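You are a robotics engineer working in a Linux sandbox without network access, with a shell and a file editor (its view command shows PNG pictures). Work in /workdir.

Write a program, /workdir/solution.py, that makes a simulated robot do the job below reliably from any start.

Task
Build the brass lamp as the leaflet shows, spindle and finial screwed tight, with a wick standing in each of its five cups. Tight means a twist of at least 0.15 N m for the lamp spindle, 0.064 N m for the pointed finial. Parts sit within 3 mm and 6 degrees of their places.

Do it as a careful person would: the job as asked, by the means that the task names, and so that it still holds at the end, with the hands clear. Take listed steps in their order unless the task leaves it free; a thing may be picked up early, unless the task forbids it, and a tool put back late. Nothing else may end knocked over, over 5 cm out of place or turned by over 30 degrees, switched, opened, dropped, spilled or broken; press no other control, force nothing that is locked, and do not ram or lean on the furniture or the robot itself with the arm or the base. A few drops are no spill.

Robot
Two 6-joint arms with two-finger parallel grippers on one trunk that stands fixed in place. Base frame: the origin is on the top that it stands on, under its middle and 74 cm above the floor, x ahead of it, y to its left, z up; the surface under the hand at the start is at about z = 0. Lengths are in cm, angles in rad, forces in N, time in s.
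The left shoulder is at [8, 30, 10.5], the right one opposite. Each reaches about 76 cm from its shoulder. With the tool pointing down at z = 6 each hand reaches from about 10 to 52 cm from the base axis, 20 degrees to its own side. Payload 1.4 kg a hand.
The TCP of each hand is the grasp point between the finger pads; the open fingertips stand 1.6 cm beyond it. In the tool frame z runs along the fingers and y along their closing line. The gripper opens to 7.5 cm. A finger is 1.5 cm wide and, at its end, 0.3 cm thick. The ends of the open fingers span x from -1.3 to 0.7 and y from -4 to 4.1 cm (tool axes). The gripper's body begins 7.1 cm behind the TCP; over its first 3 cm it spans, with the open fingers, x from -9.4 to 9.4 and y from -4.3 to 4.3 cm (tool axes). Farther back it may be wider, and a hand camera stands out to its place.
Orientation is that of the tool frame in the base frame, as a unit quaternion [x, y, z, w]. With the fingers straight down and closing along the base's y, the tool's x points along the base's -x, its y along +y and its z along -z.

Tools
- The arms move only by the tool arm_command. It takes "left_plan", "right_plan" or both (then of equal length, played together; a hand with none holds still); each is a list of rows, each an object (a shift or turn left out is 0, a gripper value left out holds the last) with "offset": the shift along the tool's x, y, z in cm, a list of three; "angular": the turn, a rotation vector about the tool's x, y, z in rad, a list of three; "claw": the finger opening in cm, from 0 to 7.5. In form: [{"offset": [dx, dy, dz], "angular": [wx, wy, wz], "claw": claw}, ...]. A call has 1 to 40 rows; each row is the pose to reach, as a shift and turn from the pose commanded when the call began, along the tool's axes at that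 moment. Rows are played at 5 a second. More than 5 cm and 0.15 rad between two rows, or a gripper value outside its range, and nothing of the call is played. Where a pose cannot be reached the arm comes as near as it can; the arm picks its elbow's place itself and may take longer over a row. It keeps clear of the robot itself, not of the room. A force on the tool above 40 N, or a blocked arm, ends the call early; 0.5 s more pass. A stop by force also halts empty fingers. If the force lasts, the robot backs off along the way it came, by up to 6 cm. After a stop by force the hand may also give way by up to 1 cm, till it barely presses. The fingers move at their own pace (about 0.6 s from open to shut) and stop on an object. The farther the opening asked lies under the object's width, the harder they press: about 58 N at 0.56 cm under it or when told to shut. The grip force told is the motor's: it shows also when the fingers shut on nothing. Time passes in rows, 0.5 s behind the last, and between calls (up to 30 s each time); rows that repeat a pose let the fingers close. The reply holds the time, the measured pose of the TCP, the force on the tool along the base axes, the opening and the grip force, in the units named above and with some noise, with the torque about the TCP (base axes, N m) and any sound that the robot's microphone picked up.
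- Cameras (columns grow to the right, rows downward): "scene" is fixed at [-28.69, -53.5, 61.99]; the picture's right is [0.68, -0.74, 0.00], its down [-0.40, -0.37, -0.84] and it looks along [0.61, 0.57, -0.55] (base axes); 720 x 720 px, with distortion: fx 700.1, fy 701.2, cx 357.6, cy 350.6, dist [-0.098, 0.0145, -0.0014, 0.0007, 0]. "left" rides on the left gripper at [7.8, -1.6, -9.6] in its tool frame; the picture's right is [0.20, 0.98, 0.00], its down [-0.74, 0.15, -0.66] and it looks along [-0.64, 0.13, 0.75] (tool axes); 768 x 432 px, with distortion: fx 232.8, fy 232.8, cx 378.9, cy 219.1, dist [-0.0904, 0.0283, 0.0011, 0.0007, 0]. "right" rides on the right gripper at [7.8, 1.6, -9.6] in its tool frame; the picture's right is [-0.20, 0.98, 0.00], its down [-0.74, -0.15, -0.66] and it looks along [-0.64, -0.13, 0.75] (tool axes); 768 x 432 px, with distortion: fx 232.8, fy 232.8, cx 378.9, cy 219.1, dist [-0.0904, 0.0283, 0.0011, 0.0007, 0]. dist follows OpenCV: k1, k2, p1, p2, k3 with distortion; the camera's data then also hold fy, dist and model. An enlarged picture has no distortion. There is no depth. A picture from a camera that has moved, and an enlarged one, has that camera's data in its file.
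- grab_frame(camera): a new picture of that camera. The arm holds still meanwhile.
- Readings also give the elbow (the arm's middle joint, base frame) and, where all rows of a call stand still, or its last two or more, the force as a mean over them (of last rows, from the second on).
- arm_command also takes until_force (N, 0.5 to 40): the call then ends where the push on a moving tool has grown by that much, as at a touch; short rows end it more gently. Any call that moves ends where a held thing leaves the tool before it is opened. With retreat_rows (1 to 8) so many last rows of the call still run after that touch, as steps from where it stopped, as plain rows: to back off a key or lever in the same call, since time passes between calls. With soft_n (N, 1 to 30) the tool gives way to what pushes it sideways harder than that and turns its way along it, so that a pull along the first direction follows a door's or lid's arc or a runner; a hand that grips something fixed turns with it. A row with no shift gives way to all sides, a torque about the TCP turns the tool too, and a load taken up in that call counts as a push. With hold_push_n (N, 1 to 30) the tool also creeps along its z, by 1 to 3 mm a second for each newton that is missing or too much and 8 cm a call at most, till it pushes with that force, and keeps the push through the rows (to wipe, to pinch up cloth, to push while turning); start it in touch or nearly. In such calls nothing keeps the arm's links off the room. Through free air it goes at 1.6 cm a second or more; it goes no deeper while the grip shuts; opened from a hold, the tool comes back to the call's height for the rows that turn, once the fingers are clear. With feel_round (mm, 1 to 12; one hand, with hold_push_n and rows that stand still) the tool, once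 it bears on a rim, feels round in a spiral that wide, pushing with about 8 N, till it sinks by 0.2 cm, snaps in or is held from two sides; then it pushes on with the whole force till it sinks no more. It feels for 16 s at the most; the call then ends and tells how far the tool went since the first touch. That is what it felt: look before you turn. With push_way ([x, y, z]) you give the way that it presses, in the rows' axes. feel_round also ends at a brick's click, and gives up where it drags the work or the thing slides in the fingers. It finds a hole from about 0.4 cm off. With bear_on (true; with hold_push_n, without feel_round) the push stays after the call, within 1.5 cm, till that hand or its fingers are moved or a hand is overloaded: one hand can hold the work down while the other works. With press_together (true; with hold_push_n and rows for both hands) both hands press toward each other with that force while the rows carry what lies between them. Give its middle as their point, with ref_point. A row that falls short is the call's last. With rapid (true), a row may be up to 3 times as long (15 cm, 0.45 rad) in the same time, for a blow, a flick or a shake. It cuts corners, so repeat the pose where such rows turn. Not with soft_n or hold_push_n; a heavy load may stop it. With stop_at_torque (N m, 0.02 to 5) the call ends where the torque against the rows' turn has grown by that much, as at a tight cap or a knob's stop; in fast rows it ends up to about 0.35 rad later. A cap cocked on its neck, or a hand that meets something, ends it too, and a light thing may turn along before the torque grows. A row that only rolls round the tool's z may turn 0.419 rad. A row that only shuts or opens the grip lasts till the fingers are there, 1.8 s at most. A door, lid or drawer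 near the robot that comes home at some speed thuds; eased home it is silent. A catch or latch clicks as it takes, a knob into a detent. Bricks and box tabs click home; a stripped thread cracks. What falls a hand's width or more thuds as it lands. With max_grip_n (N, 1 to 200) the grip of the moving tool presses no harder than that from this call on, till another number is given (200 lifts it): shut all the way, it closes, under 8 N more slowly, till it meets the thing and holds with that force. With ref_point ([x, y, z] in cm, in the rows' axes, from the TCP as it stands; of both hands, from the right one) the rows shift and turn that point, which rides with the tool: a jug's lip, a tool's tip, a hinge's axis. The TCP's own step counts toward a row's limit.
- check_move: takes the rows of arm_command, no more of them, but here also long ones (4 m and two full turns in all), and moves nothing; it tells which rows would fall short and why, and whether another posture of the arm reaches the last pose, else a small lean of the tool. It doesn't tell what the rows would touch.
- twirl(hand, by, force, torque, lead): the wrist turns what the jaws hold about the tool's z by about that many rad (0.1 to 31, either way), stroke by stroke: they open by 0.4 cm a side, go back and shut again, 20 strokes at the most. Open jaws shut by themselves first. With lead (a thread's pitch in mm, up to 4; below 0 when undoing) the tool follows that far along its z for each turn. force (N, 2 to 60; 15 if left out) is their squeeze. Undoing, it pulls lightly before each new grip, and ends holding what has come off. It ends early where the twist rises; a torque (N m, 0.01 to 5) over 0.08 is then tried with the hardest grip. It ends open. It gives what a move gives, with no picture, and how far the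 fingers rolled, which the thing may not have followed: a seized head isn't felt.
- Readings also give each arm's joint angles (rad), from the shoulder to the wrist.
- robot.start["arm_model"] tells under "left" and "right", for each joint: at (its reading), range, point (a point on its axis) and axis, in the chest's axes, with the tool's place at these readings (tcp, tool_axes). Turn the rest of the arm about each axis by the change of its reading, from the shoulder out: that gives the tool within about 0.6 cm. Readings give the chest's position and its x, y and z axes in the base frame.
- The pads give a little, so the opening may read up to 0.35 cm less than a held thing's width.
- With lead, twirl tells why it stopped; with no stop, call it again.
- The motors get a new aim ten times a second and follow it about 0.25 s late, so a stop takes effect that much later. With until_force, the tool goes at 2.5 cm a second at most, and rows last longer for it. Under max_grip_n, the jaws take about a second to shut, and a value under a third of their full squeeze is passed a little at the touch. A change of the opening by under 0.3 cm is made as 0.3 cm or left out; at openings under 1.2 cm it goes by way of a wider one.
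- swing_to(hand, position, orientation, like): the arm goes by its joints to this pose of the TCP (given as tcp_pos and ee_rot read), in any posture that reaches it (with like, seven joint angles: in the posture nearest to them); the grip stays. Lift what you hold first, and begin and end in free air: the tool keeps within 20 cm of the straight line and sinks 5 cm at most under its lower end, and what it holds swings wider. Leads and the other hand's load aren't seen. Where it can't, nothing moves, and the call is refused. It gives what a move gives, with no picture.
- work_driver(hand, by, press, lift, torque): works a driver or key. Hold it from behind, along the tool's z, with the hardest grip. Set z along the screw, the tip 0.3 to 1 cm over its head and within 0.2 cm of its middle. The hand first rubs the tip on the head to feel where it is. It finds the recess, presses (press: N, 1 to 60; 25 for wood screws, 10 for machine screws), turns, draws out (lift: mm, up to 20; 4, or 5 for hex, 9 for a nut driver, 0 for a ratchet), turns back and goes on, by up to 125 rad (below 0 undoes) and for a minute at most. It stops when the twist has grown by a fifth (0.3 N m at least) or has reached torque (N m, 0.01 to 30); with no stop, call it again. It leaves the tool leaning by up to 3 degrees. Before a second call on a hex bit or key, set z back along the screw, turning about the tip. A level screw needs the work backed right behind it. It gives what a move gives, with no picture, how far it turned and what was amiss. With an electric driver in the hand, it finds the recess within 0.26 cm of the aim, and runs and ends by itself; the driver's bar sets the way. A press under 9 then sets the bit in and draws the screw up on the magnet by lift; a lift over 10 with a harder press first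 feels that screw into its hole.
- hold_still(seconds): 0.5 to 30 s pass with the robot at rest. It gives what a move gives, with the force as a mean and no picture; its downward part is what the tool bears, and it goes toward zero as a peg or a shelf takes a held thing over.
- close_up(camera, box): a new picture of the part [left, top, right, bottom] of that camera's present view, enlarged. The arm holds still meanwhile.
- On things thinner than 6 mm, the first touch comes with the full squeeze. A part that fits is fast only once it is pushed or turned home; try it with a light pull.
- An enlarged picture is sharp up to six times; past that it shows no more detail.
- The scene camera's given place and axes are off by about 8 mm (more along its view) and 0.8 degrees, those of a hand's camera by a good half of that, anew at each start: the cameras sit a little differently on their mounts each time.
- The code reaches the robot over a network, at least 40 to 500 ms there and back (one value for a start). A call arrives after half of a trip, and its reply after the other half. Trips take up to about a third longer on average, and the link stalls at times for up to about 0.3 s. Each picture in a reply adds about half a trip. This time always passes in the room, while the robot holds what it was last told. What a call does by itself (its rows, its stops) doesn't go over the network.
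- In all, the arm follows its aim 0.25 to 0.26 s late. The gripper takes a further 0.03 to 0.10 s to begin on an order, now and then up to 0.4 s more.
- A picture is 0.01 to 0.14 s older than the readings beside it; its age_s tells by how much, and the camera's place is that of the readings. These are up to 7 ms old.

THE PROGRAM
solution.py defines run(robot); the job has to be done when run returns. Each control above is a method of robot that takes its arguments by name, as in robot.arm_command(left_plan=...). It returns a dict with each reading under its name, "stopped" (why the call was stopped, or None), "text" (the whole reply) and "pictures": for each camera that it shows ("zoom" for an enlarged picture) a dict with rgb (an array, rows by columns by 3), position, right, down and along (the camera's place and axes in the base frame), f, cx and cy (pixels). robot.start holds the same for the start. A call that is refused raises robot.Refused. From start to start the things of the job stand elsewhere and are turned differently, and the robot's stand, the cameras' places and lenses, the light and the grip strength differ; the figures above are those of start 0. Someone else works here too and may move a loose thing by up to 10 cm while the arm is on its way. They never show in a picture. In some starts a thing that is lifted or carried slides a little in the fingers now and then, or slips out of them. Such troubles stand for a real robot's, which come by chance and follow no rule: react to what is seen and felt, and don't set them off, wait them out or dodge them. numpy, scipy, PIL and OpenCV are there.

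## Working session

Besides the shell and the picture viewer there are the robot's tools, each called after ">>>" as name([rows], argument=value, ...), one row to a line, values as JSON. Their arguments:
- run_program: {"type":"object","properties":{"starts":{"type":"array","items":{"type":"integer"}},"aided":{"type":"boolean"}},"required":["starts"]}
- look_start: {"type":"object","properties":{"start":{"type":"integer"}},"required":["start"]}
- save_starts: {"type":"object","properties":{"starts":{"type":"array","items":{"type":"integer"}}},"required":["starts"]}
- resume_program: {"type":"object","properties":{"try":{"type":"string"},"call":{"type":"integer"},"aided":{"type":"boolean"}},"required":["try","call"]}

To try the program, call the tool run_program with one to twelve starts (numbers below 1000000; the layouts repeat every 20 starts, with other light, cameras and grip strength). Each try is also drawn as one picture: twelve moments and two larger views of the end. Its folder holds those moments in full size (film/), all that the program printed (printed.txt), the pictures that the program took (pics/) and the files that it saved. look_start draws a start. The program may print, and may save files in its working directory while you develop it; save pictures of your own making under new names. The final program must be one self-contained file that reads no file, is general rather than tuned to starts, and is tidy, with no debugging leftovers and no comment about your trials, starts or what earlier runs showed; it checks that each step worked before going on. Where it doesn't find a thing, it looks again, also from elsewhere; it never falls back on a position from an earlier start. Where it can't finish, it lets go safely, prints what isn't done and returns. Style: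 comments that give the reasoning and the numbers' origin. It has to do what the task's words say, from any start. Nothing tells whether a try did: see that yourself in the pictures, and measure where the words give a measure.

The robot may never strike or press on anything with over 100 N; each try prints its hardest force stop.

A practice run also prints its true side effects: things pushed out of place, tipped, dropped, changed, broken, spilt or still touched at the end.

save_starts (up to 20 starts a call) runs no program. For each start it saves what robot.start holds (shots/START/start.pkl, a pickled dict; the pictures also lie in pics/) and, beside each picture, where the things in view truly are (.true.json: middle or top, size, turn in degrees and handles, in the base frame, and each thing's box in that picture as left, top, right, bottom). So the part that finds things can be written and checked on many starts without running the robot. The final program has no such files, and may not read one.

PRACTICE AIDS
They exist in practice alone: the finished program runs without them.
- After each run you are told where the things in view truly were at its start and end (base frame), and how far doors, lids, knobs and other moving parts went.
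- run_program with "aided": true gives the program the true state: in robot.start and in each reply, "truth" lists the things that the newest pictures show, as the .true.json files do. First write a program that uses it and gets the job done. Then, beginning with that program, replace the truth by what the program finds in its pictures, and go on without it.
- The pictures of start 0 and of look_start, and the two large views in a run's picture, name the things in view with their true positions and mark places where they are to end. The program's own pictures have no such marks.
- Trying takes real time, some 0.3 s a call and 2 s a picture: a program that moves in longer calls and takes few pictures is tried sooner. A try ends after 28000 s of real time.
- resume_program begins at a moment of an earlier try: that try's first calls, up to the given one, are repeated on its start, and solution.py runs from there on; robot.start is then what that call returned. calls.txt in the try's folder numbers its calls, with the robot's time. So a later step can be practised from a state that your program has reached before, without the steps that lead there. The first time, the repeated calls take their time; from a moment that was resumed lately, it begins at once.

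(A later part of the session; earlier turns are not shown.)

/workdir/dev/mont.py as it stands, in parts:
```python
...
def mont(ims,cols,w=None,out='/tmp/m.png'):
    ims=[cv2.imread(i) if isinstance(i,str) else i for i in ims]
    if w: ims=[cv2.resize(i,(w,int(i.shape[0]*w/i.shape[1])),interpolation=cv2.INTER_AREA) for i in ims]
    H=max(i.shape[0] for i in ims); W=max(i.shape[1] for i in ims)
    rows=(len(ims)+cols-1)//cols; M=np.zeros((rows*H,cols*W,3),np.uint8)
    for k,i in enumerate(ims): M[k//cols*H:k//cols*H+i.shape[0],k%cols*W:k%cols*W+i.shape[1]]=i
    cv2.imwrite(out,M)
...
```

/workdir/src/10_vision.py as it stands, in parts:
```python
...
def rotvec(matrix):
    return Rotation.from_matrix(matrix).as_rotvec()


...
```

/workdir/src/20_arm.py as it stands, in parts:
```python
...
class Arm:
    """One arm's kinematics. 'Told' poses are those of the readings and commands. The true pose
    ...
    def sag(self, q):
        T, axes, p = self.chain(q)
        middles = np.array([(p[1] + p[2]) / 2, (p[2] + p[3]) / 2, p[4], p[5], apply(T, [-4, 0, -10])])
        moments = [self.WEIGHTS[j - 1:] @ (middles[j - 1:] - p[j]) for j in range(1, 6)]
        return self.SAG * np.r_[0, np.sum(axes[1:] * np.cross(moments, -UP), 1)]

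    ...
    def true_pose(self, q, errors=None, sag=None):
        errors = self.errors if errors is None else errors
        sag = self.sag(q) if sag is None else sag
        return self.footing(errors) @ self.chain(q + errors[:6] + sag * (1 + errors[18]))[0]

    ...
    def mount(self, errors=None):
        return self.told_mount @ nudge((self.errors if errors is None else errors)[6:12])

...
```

```bash
cd /workdir; for f in dev/t1.py dev/t2.py dev/t3.py dev/t4.py dev/e4.py dev/load.py dev/logger.py dev/mk.sh dev/mont.py dev/env.py dev/err3.py; do echo "#### $f"; cat $f; done; ls runs/007_start3 runs/007_start3/pics | head -30; ls /tmp/*.pkl
```

```text
#### dev/t1.py
exec(open('/workdir/dev/env.py').read())
import pickle,load,time
from mont import mont
st=pickle.load(open('/workdir/shots/3/start.pkl','rb'))
A={h:Arm(h,st) for h in ('left','right')}
for h,o,r,t in (('left',[0.937,0.888,0.048,-3.539,-0.482,-2.707],[-0.615,0.096,0.292],[0.044,-0.743,0.441]),('right',[0.044,1.162,-0.072,-1.831,2.121,-2.631],[0.021,0.691,0.009],[-0.014,-0.403,0.453])):
    Rm=A[h].told_mount[:3,:3]; A[h].errors=np.r_[np.radians(o),Rm.T@t,Rm.T@np.radians(r)]
    print(A[h].told_mount)
def mkview(f,A=A):
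    a=A[f['cam']]; told=camera_frame(f['pic'])@inverse(a.told_mount); q=a.solve(told,np.array(f['read'][a.side+'_joint angles'])[JOINTS])
    v=View(dict(f['pic'],rgb=cv2.imread(f['file'])[:,:,::-1]),a.to_true(told,q)@a.mount()); v.told=told; v.q=q; v.arm=a; return v
def draw(v,shape,T,col=(0,255,0),im=None):
    im=v.rgb[:,:,::-1].astype(np.uint8).copy() if im is None else im
    p,n=outline(shape,inverse(v.pose)@T,v,300)
    for u in v.project(apply(T,p)): cv2.circle(im,tuple((u*16).astype(int).tolist()),14,col,-1,cv2.LINE_AA,4)
    return im
B=(0,1,-1)
S={'drip dish':Shape(lathe([(2.5,0),(4.95,.45),(4.95,.65)])+lathe([(1,0),(1,1.6)]),B),
'bell piece':Shape(lathe([(2.2,0),(2.2,0.35),(1.85,1.2),(1.0,1.8),(1.1,1.85),(1.1,2.2)]),B),
'vase piece':Shape(lathe([(1.1,0),(1.1,0.3),(1.6,0.9),(1.65,1.4),(0.8,2.6),(1.1,2.85),(1.1,3.2)]),B),
'fluted ball':Shape(lathe([(0.9,0),(1.45,0.5),(1.6,1.0),(1.45,1.5),(0.9,2.0)]),B),
'wide ring':Shape(lathe([(1,0),(2.5,0.2),(2.5,1.0),(1,1.2)]),B),
'lotus piece':Shape(lathe([(1.2,0),(1.2,0.3),(0.8,0.6),(1.7,1.2),(2.1,1.9),(2.1,2.2)]),B),
'lamp foot':Shape(lathe([(5.6,0),(5.6,.5),(5.1,.5),(5.1,.9),(3.8,2.1),(1.9,2.9),(1.5,3.4)])+lathe([(.4,3.4),(.4,18.3),(.3,18.4)]),None),
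'five-cup oil dish':Shape(lathe([(2.5,0),(4.2,.45),(4.2,.65)])+sum([lathe([(.8,0),(1.25,.5),(1.25,.9)],24,(5.3*np.cos(a),5.3*np.sin(a))) for a in np.radians(np.arange(5)*72+4)],[]),B),
'lamp spindle':Shape(lathe([(1.25,0),(1.25,1.8),(.9,3.5),(.3,3.5),(.3,4.3)]),B),
'pointed finial':Shape(lathe([(.9,0),(1.25,.8),(1.25,1.5),(.1,4.0)]),B),
'ghee wick':Shape(lathe([(.8,0),(.8,1.3),(.6,1.6),(.25,1.8),(.1,3.0)]),(0,0,1))}
if __name__=='__main__':
    F=load.frames('006_start3'); T=F[0]['truth']
    names=['drip dish']*3+['bell piece']*3+['vase piece']*3+['fluted ball']*2+['wide ring']*2+['lotus piece']*3+['lamp foot']*5+['five-cup oil dish']*3+['lamp spindle']*3+['pointed finial']*3+['ghee wick']*3
    ims=[]
    for k in [0,2,5,7,10,12,14,16,19,21,23,25,27,29,30,32]:
        f=F[k]; n=names[k]; t=[t for t in f['truth'] if t['name']==n][0]; v=mkview(f)
        ims.append(draw(v,S[n],frame(np.r_[t['centre'][:2],t['foot_top_z'][0]]))[::-1,::-1])
    mont(ims,4,500)
def tray_shape(rings,rc):
    P=[]
    for ins,z in rings:
        for k,(sx,sy) in enumerate([(1,1),(-1,1),(-1,-1),(1,-1)]):
            a=np.linspace(0,np.pi/2,7)+k*np.pi/2
            P.append(np.c_[sx*(13.5-rc)+(rc-ins)*np.cos(a),sy*(11-rc)+(rc-ins)*np.sin(a),np.full(7,z)])
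    return Shape([np.vstack(P)],(0.6,-1.2,0.6))
S['red tray']=tray_shape([(.35,0),(0,.9),(.08,1.1),(.25,1.2)],1.6)
def finger(gap):
    P=[]
    for z,x0,x1,t in ((1.6,-.8,.6,.3),(0,-1.6,.8,.8),(-3,-3.6,.9,1.6),(-5,-6,1,2.3),(-7,-9.4,1,3.4)):
        P.append(np.array([[x,gap/2+y,z] for x in (x0,x1) for y in (0,t)]))
    sol=[np.vstack(P[i:i+2]) for i in range(4)]
    return sol+[s*[1,-1,1] for s in sol]
def blind(v,gap,grow=0.3):
    Mi=inverse(v.arm.mount()); v.blinds=[apply(Mi,s+grow*np.sign(s-s.mean(0))) for s in finger(gap)]+[apply(Mi,np.array([[x,y,z] for x in(-9,.5) for y in (-7,7) for z in (-6.3,-10)]))]
#### dev/t2.py
__name__='x'
exec(open('/workdir/dev/t1.py').read())
from scipy.optimize import least_squares
F=load.frames('006_start3')
names=['drip dish']*3+['bell piece']*3+['vase piece']*3+['fluted ball']*2+['wide ring']*2+['lotus piece']*3+['lamp foot']*5+['five-cup oil dish']*3+['lamp spindle']*3+['pointed finial']*3+['ghee wick']*3
def TT(t): return frame(np.r_[t['centre'][:2],t['foot_top_z'][0]],rot([0,0,np.radians(t['yaw'])]) if 'tray' in t['name'] else None)
obs=[]
for k,(f,n) in enumerate(zip(F,names)):
    if n=='lamp foot': continue
    t=[t for t in f['truth'] if t['name']==n][0]; v=mkview(f); blind(v,7.5)
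    C,sc=best_shift(v,S[n],inverse(v.pose)@TT(t),0.1)
    ft=Fit([(v,S[n])],lambda x:[shifted(C,x)],[0,0,0],[1,1,1],(20,12,8,6))
    c=shifted(C,ft.x); print(k,n,round(sc,2),ft.x,ft.support,round(ft.miss,2))
    obs.append((v,apply(c,[0,0,S[n].height/2]),apply(TT(t),[0,0,S[n].height/2])))
for h in A:
    a=A[h]; e0=a.errors.copy()
    def r(e):
        out=[]
        for v,c,w in obs:
            if v.arm is a:
                p=apply(inverse(a.to_true(v.told,v.q,e)@a.mount(e)),w); out+=list((flatten(p)-flatten(c))*c[2]/0.04)+[(p[2]-c[2])/0.4]
        return np.r_[out,e/np.array([.04]*6+[.4]*3+[.01]*3)]
    s=least_squares(r,e0,loss='soft_l1'); a.errors=s.x; print(h,np.degrees(s.x[:6]),s.x[6:9],np.degrees(s.x[9:]),np.abs(s.fun[:-12]).mean())
F5=[f for f in load.frames('005_start3') if not f['zoom']]
trays={'left':dict(name='red tray',centre=[30.1,27.7,0],foot_top_z=[0],yaw=-88),'right':dict(name='red tray',centre=[31.6,-24.8,0],foot_top_z=[0],yaw=-86)}
ims=[]
for f in F5[::12]:
    v=mkview(f); blind(v,7.5); im=None
    for t in list(trays.values())+[t for t in f['truth'] if t['name'] in S and 'tray' not in t['name']]: im=draw(v,S[t['name']],TT(t),im=im)
    ims.append(im[:300][::-1,::-1])
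mont(ims,2)
pickle.dump({h:A[h].errors for h in A},open('/tmp/err3.pkl','wb'))
#### dev/t3.py
__name__='x'
exec(open('/workdir/dev/t1.py').read())
F,X=pickle.load(open('/tmp/ba_005_start3.pkl','rb'))
def TT(t): return frame(np.r_[t['centre'][:2],t['foot_top_z'][0]],rot([0,0,np.radians(t['yaw'])]) if 'tray' in t['name'] else None)
things={}
for f in F:
    for t in f['truth']:
        if t['name'] in S: things[(t['name'],tuple(t['centre']))]=t
print([k for k in things if 'tray' in k[0]])
S['lamp foot']=Shape(S['lamp foot'].solids[:-1],(0,1,-1))
S['rod']=Shape(lathe([(.4,16.8),(.4,18.3),(.3,18.4)]),(-1,0,1))
T=list(things.values()); T.append(dict([t for t in T if t['name']=='lamp foot'][0],name='rod'))
F=[f for f in F if f['n']>120]
V=[]
for f in F:
    v=mkview(f); blind(v,7.5); v.sfm=frame(f['tt'],f['Rt']); V.append(v)
def cam(x,v):
    G=nudge(x); P=v.sfm.copy(); P[:3,3]=(P[:3,3]-[30,0,10])*(1+x[6]); P=G@P; P[:3,3]+=[30,0,10]; return P
x=np.zeros(7)
for reaches in ((14,10,8,6),(5,3,3)):
  sights=[]
  for v in V:
    for t in T:
        C=inverse(cam(x,v))@TT(t)
        if (C[2,3]>5 or 'tray' in t['name']) and norm(C[:3,3])<45 and len(outline(S[t['name']],C,v,60)[0])>12: sights.append((v,S[t['name']],TT(t),t['name']))
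  def poses(x):
    c={id(v):inverse(cam(x,v)) for v in V}; return [c[id(s[0])]@s[2] for s in sights]
  ft=Fit([s[:2] for s in sights],poses,np.zeros(7),[1,1,1,.03,.03,.03,.02],reaches,x=x,count=60); x=ft.x
  print(x,ft.sigma,ft.miss,{n:np.mean([u for u,s in zip(ft.support,sights) if s[3]==n]).round(2) for n in S})
ims=[]
for v in V[::8]:
    v.pose=cam(x,v); im=None
    for t in T: im=draw(v,S[t['name']],TT(t),im=im)
    ims.append(im[:260][::-1,::-1])
mont(ims[:6],2)
F,X=pickle.load(open('/tmp/ba_005_start3.pkl','rb')); out=[]
for f in F:
    v=mkview(f); v.sfm=frame(f['tt'],f['Rt']); out.append(dict(cam=f['cam'],true=cam(x,v),told=v.told,q=v.q,n=f['n'],H=f['H']))
pickle.dump(out,open('/tmp/true5.pkl','wb'))
#### dev/t4.py
exec(open('/workdir/dev/env.py').read())
import pickle
from scipy.optimize import least_squares
st=pickle.load(open('/workdir/shots/3/start.pkl','rb'))
D=[d for d in pickle.load(open('/tmp/true5.pkl','rb')) if d['n']>60]
for d in D:
    w,v=np.linalg.eigh(np.linalg.inv(np.linalg.inv(d['H'])+np.diag([1e-6]*3+[1e-3]*3)));d['W']=(v*np.sqrt(w)).T
E={}
for h in ('left','right'):
    a=Arm(h,st)
    def res(x):
        out=[]
        for d in D:
            if d['cam']!=h: continue
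            P=a.true_pose(d['q'],x)@a.mount(x)
            out.append(d['W']@np.r_[rotvec(d['true'][:3,:3]@P[:3,:3].T),d['true'][:3,3]-P[:3,3]])
        return np.r_[np.ravel(out),x/a.SPREAD]
    s=least_squares(res,np.zeros(19),loss='soft_l1',f_scale=2,max_nfev=30); E[h]=s.x.round(5).tolist(); print(h,s.cost)
open('/workdir/dev/err3.py','w').write('ERR3='+repr(E)+'\n'); print(E)
#### dev/e4.py
def run(robot):
    b=Body(robot); L,R=b.left,b.right
    for a in (L,R): a.errors=np.array(ERR3[a.side]); a.goal=a.pose
    T={t['name']:t for t in robot.start['truth']}
    def P(p,h,t): return frame(p,tool_axes(np.radians(h),np.radians(t)))
    def show(a,tag): print(tag,len(LOG),'err',a.pose[:3,3]-a.goal[:3,3],'F',a.force,'gap',a.gap)
    b.move(L,P([28,28,22],0,30)); b.move(R,P([28,-28,22],0,30))
    for rows in ([{'offset':[0,0,1]}],Body.rows(L.aim,b.told_poses(L,[P([24,28,10],0,38),P([24,28,2],0,38)]))):
        r=b.call('check_move',left_plan=rows); print({k:v for k,v in r.items()})
    tips=np.array([[0,y,z] for y in (-4.5,4.5) for z in (1.6,-3)])
    for a in (L,R):
        b.move(a,P([28,28*a.sign,26],0,65))
        for g in (7.5,5,2.5,0.0):
            b.jaws(a,g); print(a.gap); b.look(a,apply(a.pose,tips*[1,(g/2+1)/4.5,1]),0.5)
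        b.jaws(a,7.5)
    showp=np.array([26,10,29.]); Rcam=P([26,-12,28],75,45)
    b.move(R,P([26,-22,28],45,45),Rcam)
    b.jaws(L,3.0); b.move(L,P(showp+[0,10,0],-15,45),P(showp,-15,45))
    b.look(R,apply(L.pose,[[0,0,1.6],[-9,0,-7],[1,0,-7]]),1.5); b.look(R,apply(L.pose,[[0,0,1.6],[-3,0,-2]]),1)
    b.move(L,P(showp,-90,50)); b.look(R,apply(L.pose,tips),1.0)
    lamp=np.array([33.3,1.9,0]); seat=3.4
    # name, grip height over the part's bottom, diameter there, heading
    for n,gz,dia,hd,tilt in (('drip dish',1.15,2.0,25,35),('bell piece',2.0,2.2,-100,30),('vase piece',1.3,3.3,-40,30),('fluted ball',1.0,3.2,75,30),('wide ring',0.75,5.0,-70,30),('lotus piece',1.9,4.2,-10,30)):
        t=T[n]; c=np.r_[t['centre'][:2],0.4]; H=t['size'][2]
        G=P(c+[0,0,gz],hd,tilt); G=G@frame([0.2,0,-1.05]); hold=inverse(G)@frame(c)
        b.move(L,P([26,22,28],-20,35)); b.jaws(L,min(7.5,t['size'][0]+1.6 if n!='drip dish' else 4),200)
        b.move(L,shifted(G,[0,0,14]),shifted(G,[0,0,3])); b.correct(L,shifted(G,[0,0,1])); b.correct(L,G); b.settle(L,G); show(L,n+' at')
        pts=np.array([[x,y,z] for x in(-1,1) for y in (-1,1) for z in (0,1)])*[t['size'][0]/2.4,t['size'][0]/2.4,H]
        b.look(L,c+pts,0.3); b.jaws(L,0,30); show(L,'shut'); hold=inverse(L.pose)@frame(c)
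        b.move(L,shifted(G,[0,0,4]),speed=6); show(L,'up'); b.look(L,apply(L.pose@hold,pts),0.3)
        b.move(L,shifted(G,[0,0,16]),P([26,22,28],-20,tilt),P(showp,-70,tilt)); show(L,'show')
        b.look(R,apply(L.pose@hold,pts),0.3); r=b.look(L,apply(L.pose@hold,pts),0.3)
        print(' truth',[t for t in LOG[-1][2]['truth'] if t['name']==n],(L.pose@hold)[:3,3])
        hd2=np.degrees(L.bearing(lamp))
        def at(z): return frame(lamp+[0,0,z],rot([0,0,np.radians(hd2-hd)]))@inverse(hold)
        b.move(L,at(23),at(20.5)); b.correct(L,at(19.6)); b.correct(L,at(18.9)); b.settle(L,at(18.8),0.1); show(L,'over')
        both=np.r_[apply(L.pose@hold,pts),[lamp+[0,0,17]]]
        b.look(R,both,0.3); b.look(L,both,0.3)
        for z in (18.2,17.6,16.8):
            b.correct(L,at(z),speed=1.5); show(L,'z%.1f'%z)
            if L.pose[2,3]-at(z)[2,3]>0.3: break
        b.look(R,both,0.3)
        if L.pose[2,3]-at(z)[2,3]>0.3:
            print('blocked'); b.move(L,at(21)); break
        low=max(seat+0.1,18.4-gz-8.3)
        for z in np.linspace(16.8,low,4)[1:]: b.move(L,at(z),speed=4,keep_bias=True); show(L,'z%.1f'%z)
        b.jaws(L,dia+1.5,200); b.look(R); print(' truth',[t for t in LOG[-1][2]['truth'] if t['name'] in(n,'lamp foot')],LOG[-2][2]['text'][-200:])
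        b.jaws(L,7.0); out=-L.goal[:3,2]*[1,1,0]; out/=norm(out)
        b.move(L,shifted(L.goal,out*5+[0,0,1]),frame(np.r_[L.goal[:2,3]+out[:2]*6,26],L.goal[:3,:3])); seat+=H
#### dev/load.py
import pickle,glob,json,numpy as np,cv2
from scipy.spatial.transform import Rotation as Rot
np.set_printoptions(precision=3,suppress=True,linewidth=170)
def frames(run):
    log=pickle.load(open(f'/workdir/runs/{run}/log.pkl','rb'))
    files=[f for f in sorted(glob.glob(f'/workdir/runs/{run}/pics/*.png'),key=lambda f:int(f.split('/')[-1].split('_')[0])) if '/000_' not in f]
    out=[];last=None;k=0
    for name,args,r,pics in log:
        if 'left_tcp_pos' in r: last=r
        for c,p in pics.items():
            out.append(dict(file=files[k],cam=args.get('camera'),pic=p,read=last,zoom=c=='zoom',truth=r.get('truth'))); k+=1
    assert k==len(files),(k,len(files))
    return out
def camR(p): 
    R=np.array([p['right'],p['down'],p['along']]).T
    u,_,v=np.linalg.svd(R); return u@v
def undist(p,uv):
    K=np.array([[p['f'],0,p['cx']],[0,p.get('fy',p['f']),p['cy']],[0,0,1.]])
    return cv2.undistortPointsIter(np.asarray(uv,float).reshape(-1,1,2),K,np.array(p.get('dist',np.zeros(5)),float),None,None,(3,30,1e-9)).reshape(-1,2)
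#### dev/logger.py
import pickle as _pk
np.set_printoptions(precision=3,suppress=True,linewidth=170)
LOG=[]
_call=Body.call
def _logged(self,name,**k):
    r=_call(self,name,**k)
    LOG.append((name,k,{a:b for a,b in r.items() if a!='pictures'},{c:{a:b for a,b in p.items() if a!='rgb'} for c,p in r.get('pictures',{}).items()}))
    if r['stopped']: print('STOP',len(LOG),name,r['stopped'])
    return r
Body.call=_logged
_run=run
def run(robot):
    try: _run(robot)
    finally:
        _pk.dump(LOG,open('log.pkl','wb'))
        _pk.dump({k:(v if k!='pictures' else {c:{a:b for a,b in p.items() if a!='rgb'} for c,p in v.items()}) for k,v in robot.start.items()},open('start.pkl','wb'))
#### dev/mk.sh
#!/bin/bash
cd /workdir; cat src/*.py "$@" dev/logger.py > solution.py; python3 -c "import ast;ast.parse(open('solution.py').read())"
#### dev/mont.py
import sys,cv2,numpy as np
def mont(ims,cols,w=None,out='/tmp/m.png'):
    ims=[cv2.imread(i) if isinstance(i,str) else i for i in ims]
    if w: ims=[cv2.resize(i,(w,int(i.shape[0]*w/i.shape[1])),interpolation=cv2.INTER_AREA) for i in ims]
    H=max(i.shape[0] for i in ims); W=max(i.shape[1] for i in ims)
    rows=(len(ims)+cols-1)//cols; M=np.zeros((rows*H,cols*W,3),np.uint8)
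    for k,i in enumerate(ims): M[k//cols*H:k//cols*H+i.shape[0],k%cols*W:k%cols*W+i.shape[1]]=i
    cv2.imwrite(out,M)
if __name__=='__main__': mont(sys.argv[3:],int(sys.argv[1]),int(sys.argv[2]))
#### dev/env.py
import glob,sys
for _f in sorted(glob.glob('/workdir/src/*.py')): exec(compile(open(_f).read(),_f,'exec'))
np.set_printoptions(precision=3,suppress=True,linewidth=170)
#### dev/err3.py
ERR3={'left': [0.0, -0.01757, 0.04131, -0.07428, -0.00926, 0.00667, -0.00654, -0.04404, 0.00625, -0.00328, -0.02534, 0.04332, -0.08924, 0.01136, -0.03446, 0.00639, -0.02918, -0.00897, 0.00386], 'right': [0.0, 0.00738, -0.00698, -0.02916, 0.03614, -0.05639, -0.27667, -0.41002, 0.5865, 0.00863, -0.00787, 0.00624, -0.42359, 0.26983, 0.01524, 0.00012, -0.01669, 0.01491, -0.08317]}
runs/007_start3:
calls.txt
film
film.png
log.pkl
pics
printed.txt
solution.py
start.pkl

runs/007_start3/pics:
000_left.json
000_left.png
000_right.json
000_right.png
000_scene.json
000_scene.png
008_zoom.json
008_zoom.png
011_zoom.json
011_zoom.png
013_zoom.json
013_zoom.png
015_zoom.json
015_zoom.png
020_zoom.json
020_zoom.png
023_zoom.json
023_zoom.png
025_zoom.json
/tmp/ba_005_start3.pkl
/tmp/err3.pkl
/tmp/sfm_005_start3.pkl
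/tmp/true5.pkl
```

View /workdir/start0/pics/000_scene.png

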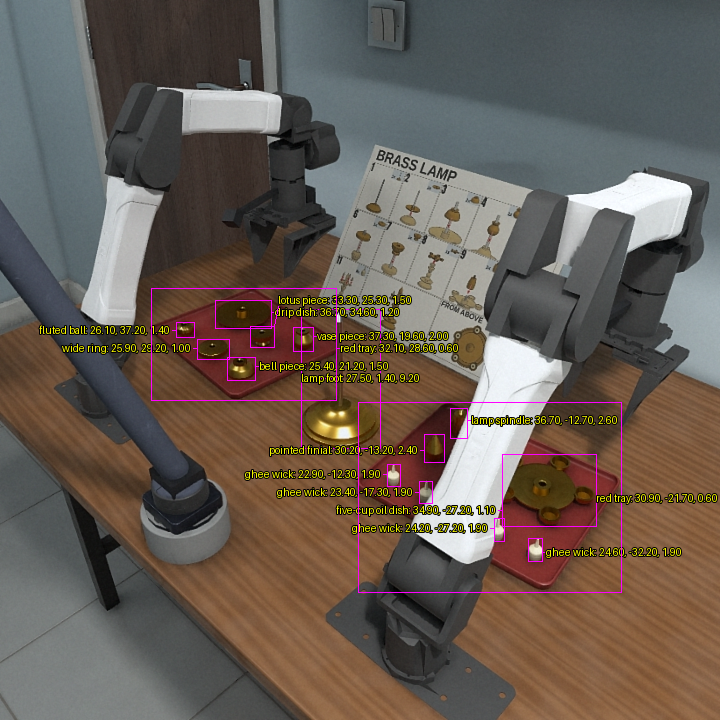

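```bash
cd /workdir; ls runs/007_start3/pics/*.png | xargs -n1 basename | tr '\n' ' '; python3 dev/mont.py 3 600 runs/007_start3/pics/{008,011,013,015,020,023,025}_zoom.png $(ls runs/007_start3/pics/*.png | sed -n '11,15p')
```

```text
000_left.png 000_right.png 000_scene.png 008_zoom.png 011_zoom.png 013_zoom.png 015_zoom.png 020_zoom.png 023_zoom.png 025_zoom.png 027_zoom.png 034_zoom.png 035_zoom.png 038_zoom.png 046_zoom.png 050_zoom.png 053_zoom.png 054_zoom.png 062_zoom.png 063_zoom.png 068_zoom.png 074_right.png 085_zoom.png 089_zoom.png 091_zoom.png 092_zoom.png 100_zoom.png 101_zoom.png 106_zoom.png 112_right.png 125_zoom.png 129_zoom.png 131_zoom.png 132_zoom.png 139_zoom.png 140_zoom.png 145_zoom.png 151_right.png 164_zoom.png 167_zoom.png 169_zoom.png 170_zoom.png 188_zoom.png 189_zoom.png 200_zoom.png 
```

View /tmp/m.png

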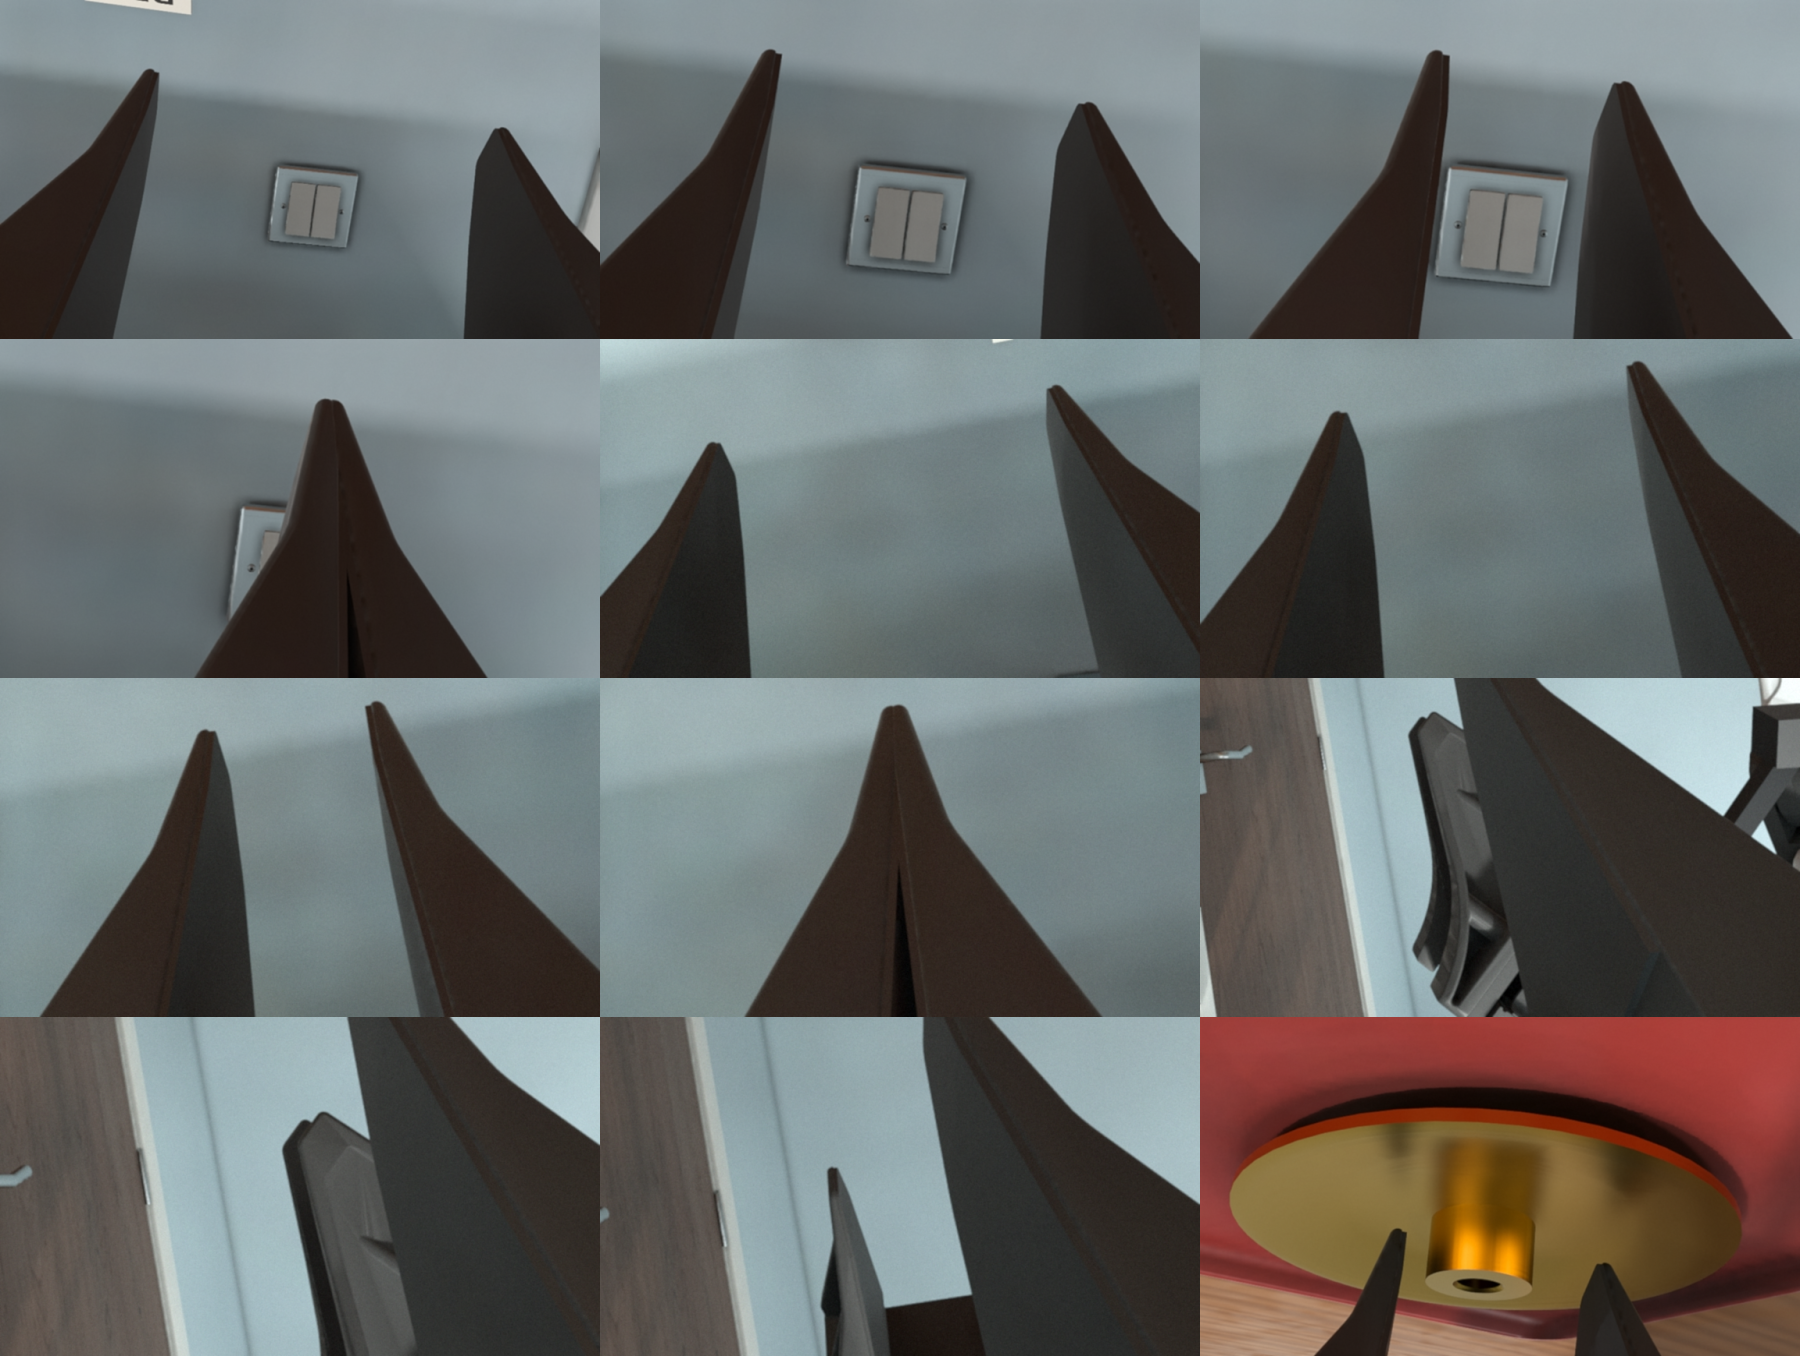

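```bash
cd /workdir; python3 - <<'E'
import sys; sys.path.insert(0,'dev')
from mont import mont
import cv2
fs=['050','053','054','062','063','068','085','089','125','129','131','132','139','140','145']
mont([cv2.imread(f'runs/007_start3/pics/{k}_zoom.png')[::-1,::-1] for k in fs],3,600)
E
```

```text
(no output)
```

View /tmp/m.png

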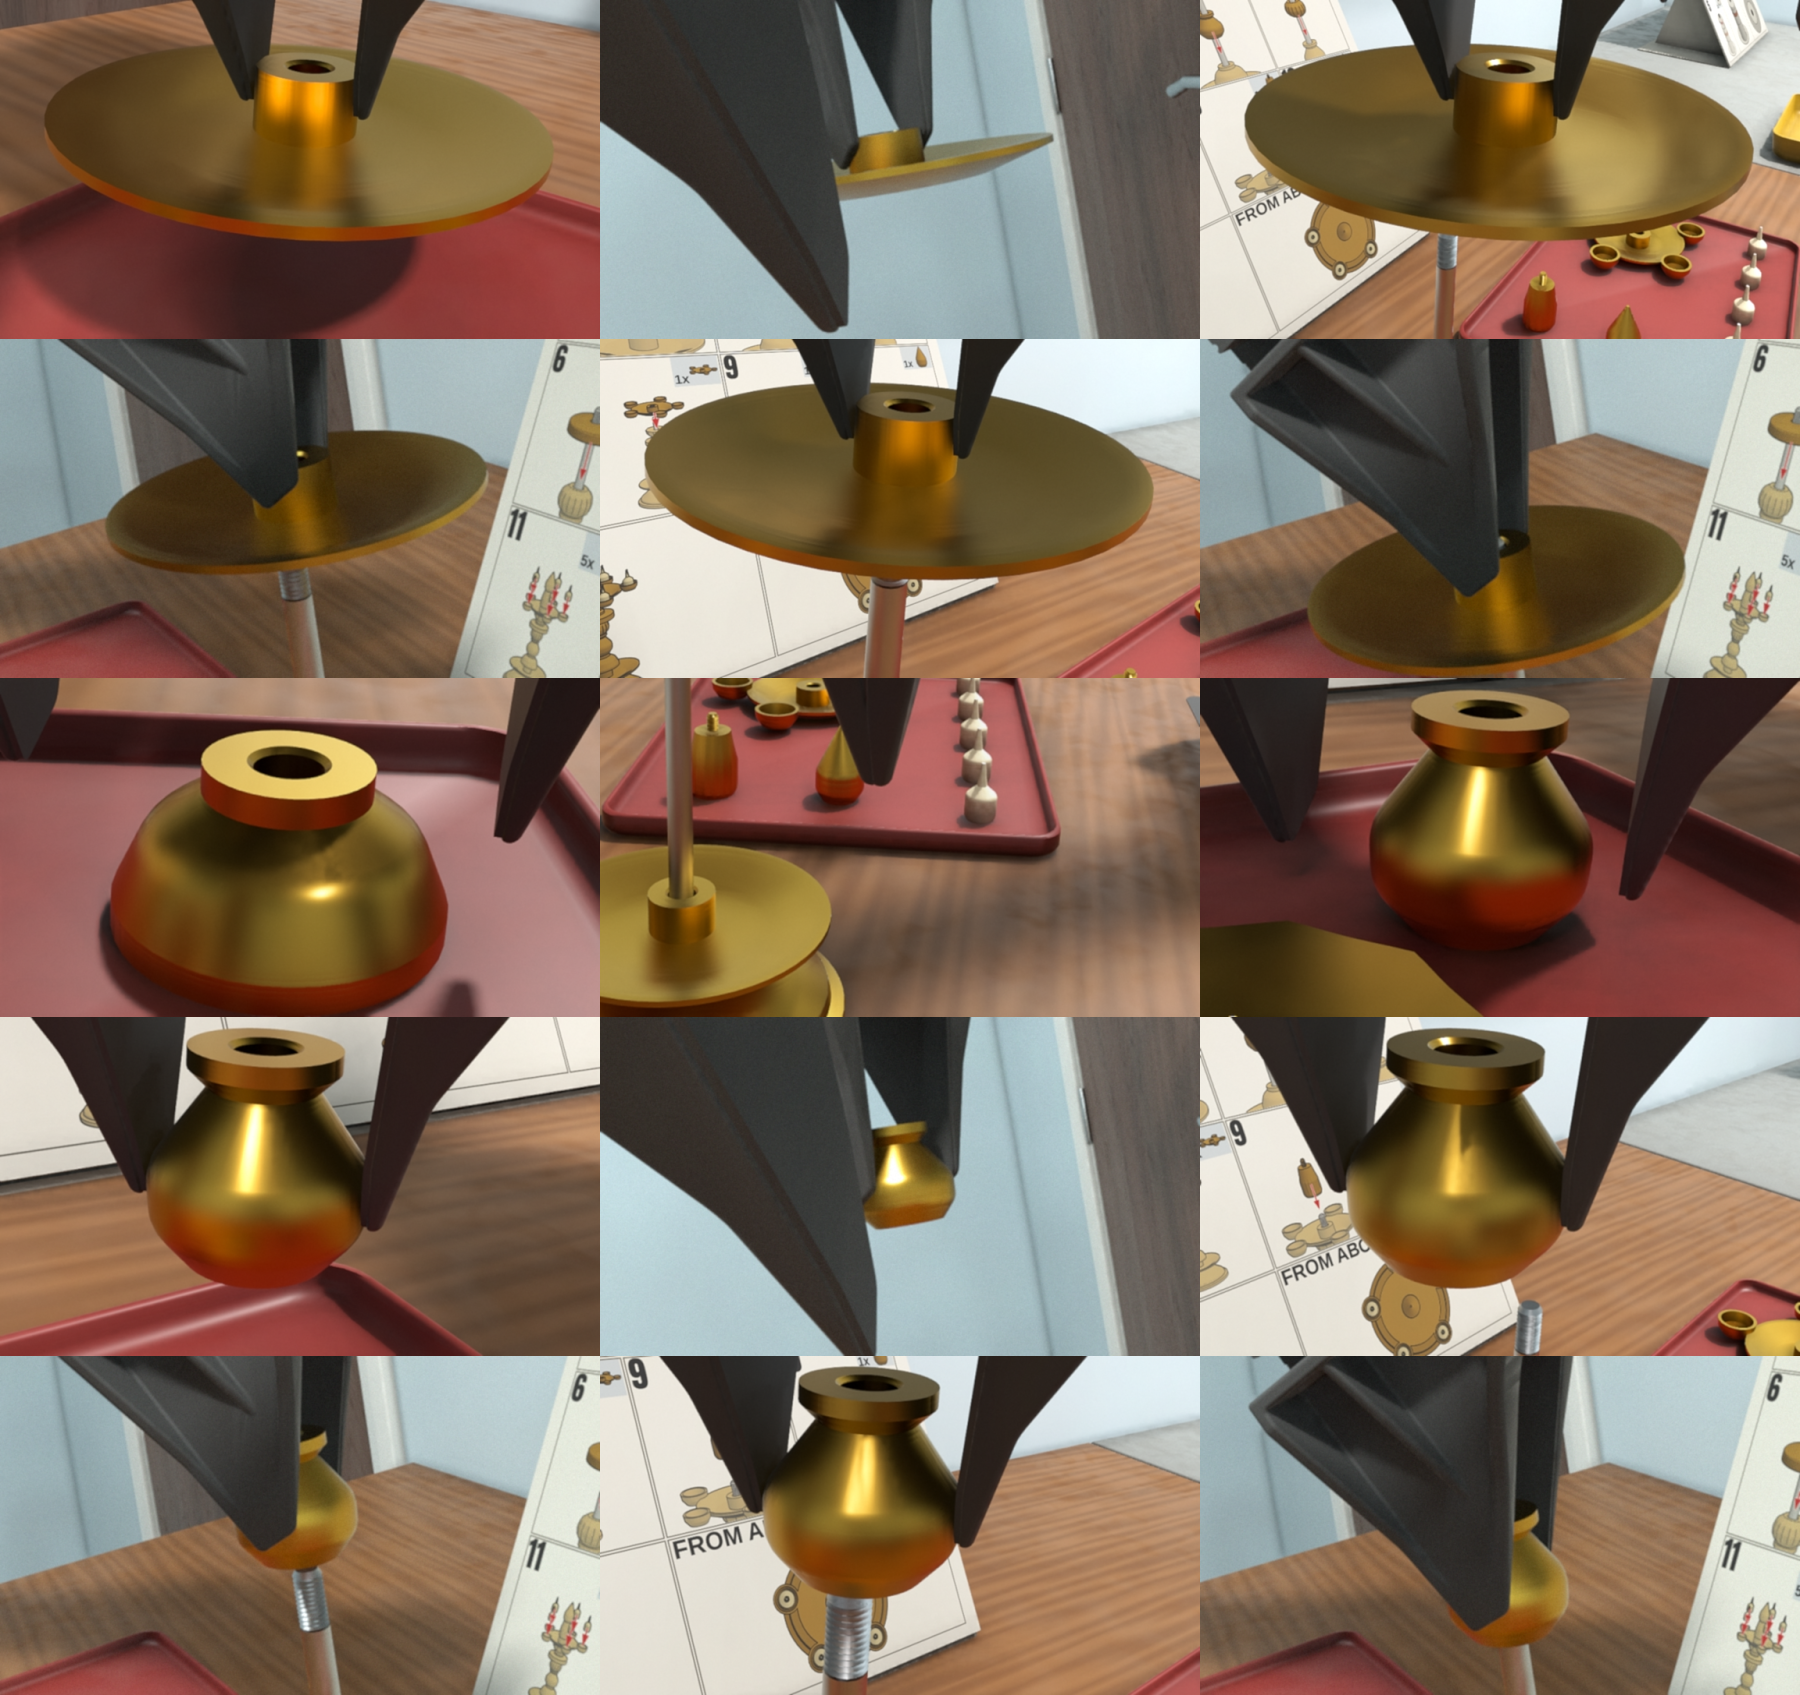

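```bash
cd /workdir; cp /tmp/true5.pkl dev/true5.pkl; cat > dev/t4.py <<'E'
exec(open('/workdir/dev/env.py').read())
import pickle
from scipy.optimize import least_squares
st=pickle.load(open('/workdir/shots/3/start.pkl','rb'))
D=[d for d in pickle.load(open('/workdir/dev/true5.pkl','rb')) if d['n']>60]
for d in D:
    w,v=np.linalg.eigh(np.linalg.inv(np.linalg.inv(d['H'])+np.diag([1e-6]*3+[1e-3]*3)));d['W']=(v*np.sqrt(w)).T
E={}
for h in ('left','right'):
    a=Arm(h,st)
    for d in D:
        if d['cam']==h: d['sag']=a.sag(d['q'])
    def res(x):
        out=[]
        for d in D:
            if d['cam']!=h: continue
            P=a.true_pose(d['q'],x,d['sag'])@a.mount(x)
            out.append(d['W']@np.r_[rotvec(d['true'][:3,:3]@P[:3,:3].T),d['true'][:3,3]-P[:3,3]])
        return np.r_[np.ravel(out),x/a.SPREAD]
    s=least_squares(res,np.zeros(19),x_scale=a.SPREAD,max_nfev=15)
    s=least_squares(res,s.x,x_scale=a.SPREAD,loss='soft_l1',f_scale=2,max_nfev=30); E[h]=s.x.round(5).tolist(); print(h,s.cost,np.degrees(s.x[:6]),s.x[6:9],np.degrees(s.x[9:12]),s.x[12:15],np.degrees(s.x[15:18]),s.x[18])
open('/workdir/dev/err3.py','w').write('ERR3='+repr(E)+'\n')
E
python3 dev/t4.py; python3 - <<'E'
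import pickle,numpy as np
st=pickle.load(open('/workdir/shots/3/start.pkl','rb'))
m=st['arm_model']['left']
for k in m: print(k,np.round(m[k],3).tolist() if not isinstance(m[k],str) else m[k])
E
```

```text
left 146.70431209173597 [-0.     0.386 -0.54  -3.288 -0.557 -2.823] [-0.679 -0.453  0.371] [-0.141  0.188  0.525] [-1.32  -0.175 -0.22 ] [ 0.212 -1.29   0.198] 0.04805192339070333
right 110.05198225579488 [ 0.     0.399 -0.503 -1.654  2.085 -2.704] [-0.386 -0.515  0.664] [ 0.487 -0.09  -0.047] [-0.451  0.275  0.134] [ 0.018 -0.945  0.835] 0.035720283455605316
at [0.005, 0.433, 0.0, 1.274, 1.427, 1.561, 0.013]
range [[-2.583, 3.019], [-1.536, 2.059], [0.0, 0.0], [0.035, 3.054], [-1.536, 1.536], [0.035, 3.107], [-2.059, 2.059]]
point [[6.0, 30.0, -4.09], [8.0, 29.99, 0.0], [8.0, 29.99, 0.0], [19.08, 29.94, 23.97], [44.16, 29.82, 26.59], [48.17, 29.8, 19.23], [44.25, 29.79, 15.66]]
axis [[0.0, 0.0, -1.0], [0.005, 1.0, 0.0], [0.0, 0.0, 0.0], [0.005, 1.0, 0.0], [0.005, 1.0, 0.0], [1.0, -0.005, 0.008], [-0.008, 0.01, 1.0]]Traceback (most recent call last):
  File "<stdin>", line 4, in <module>
    return _wrapfunc(a, 'round', decimals=decimals, out=out)
    return _wrapit(obj, method, *args, **kwds)
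    result = getattr(arr, method)(*args, **kwds)
numpy._core._exceptions._UFuncOutputCastingError: Cannot cast ufunc 'multiply' output from dtype('float64') to dtype('bool') with casting rule 'same_kind'
```

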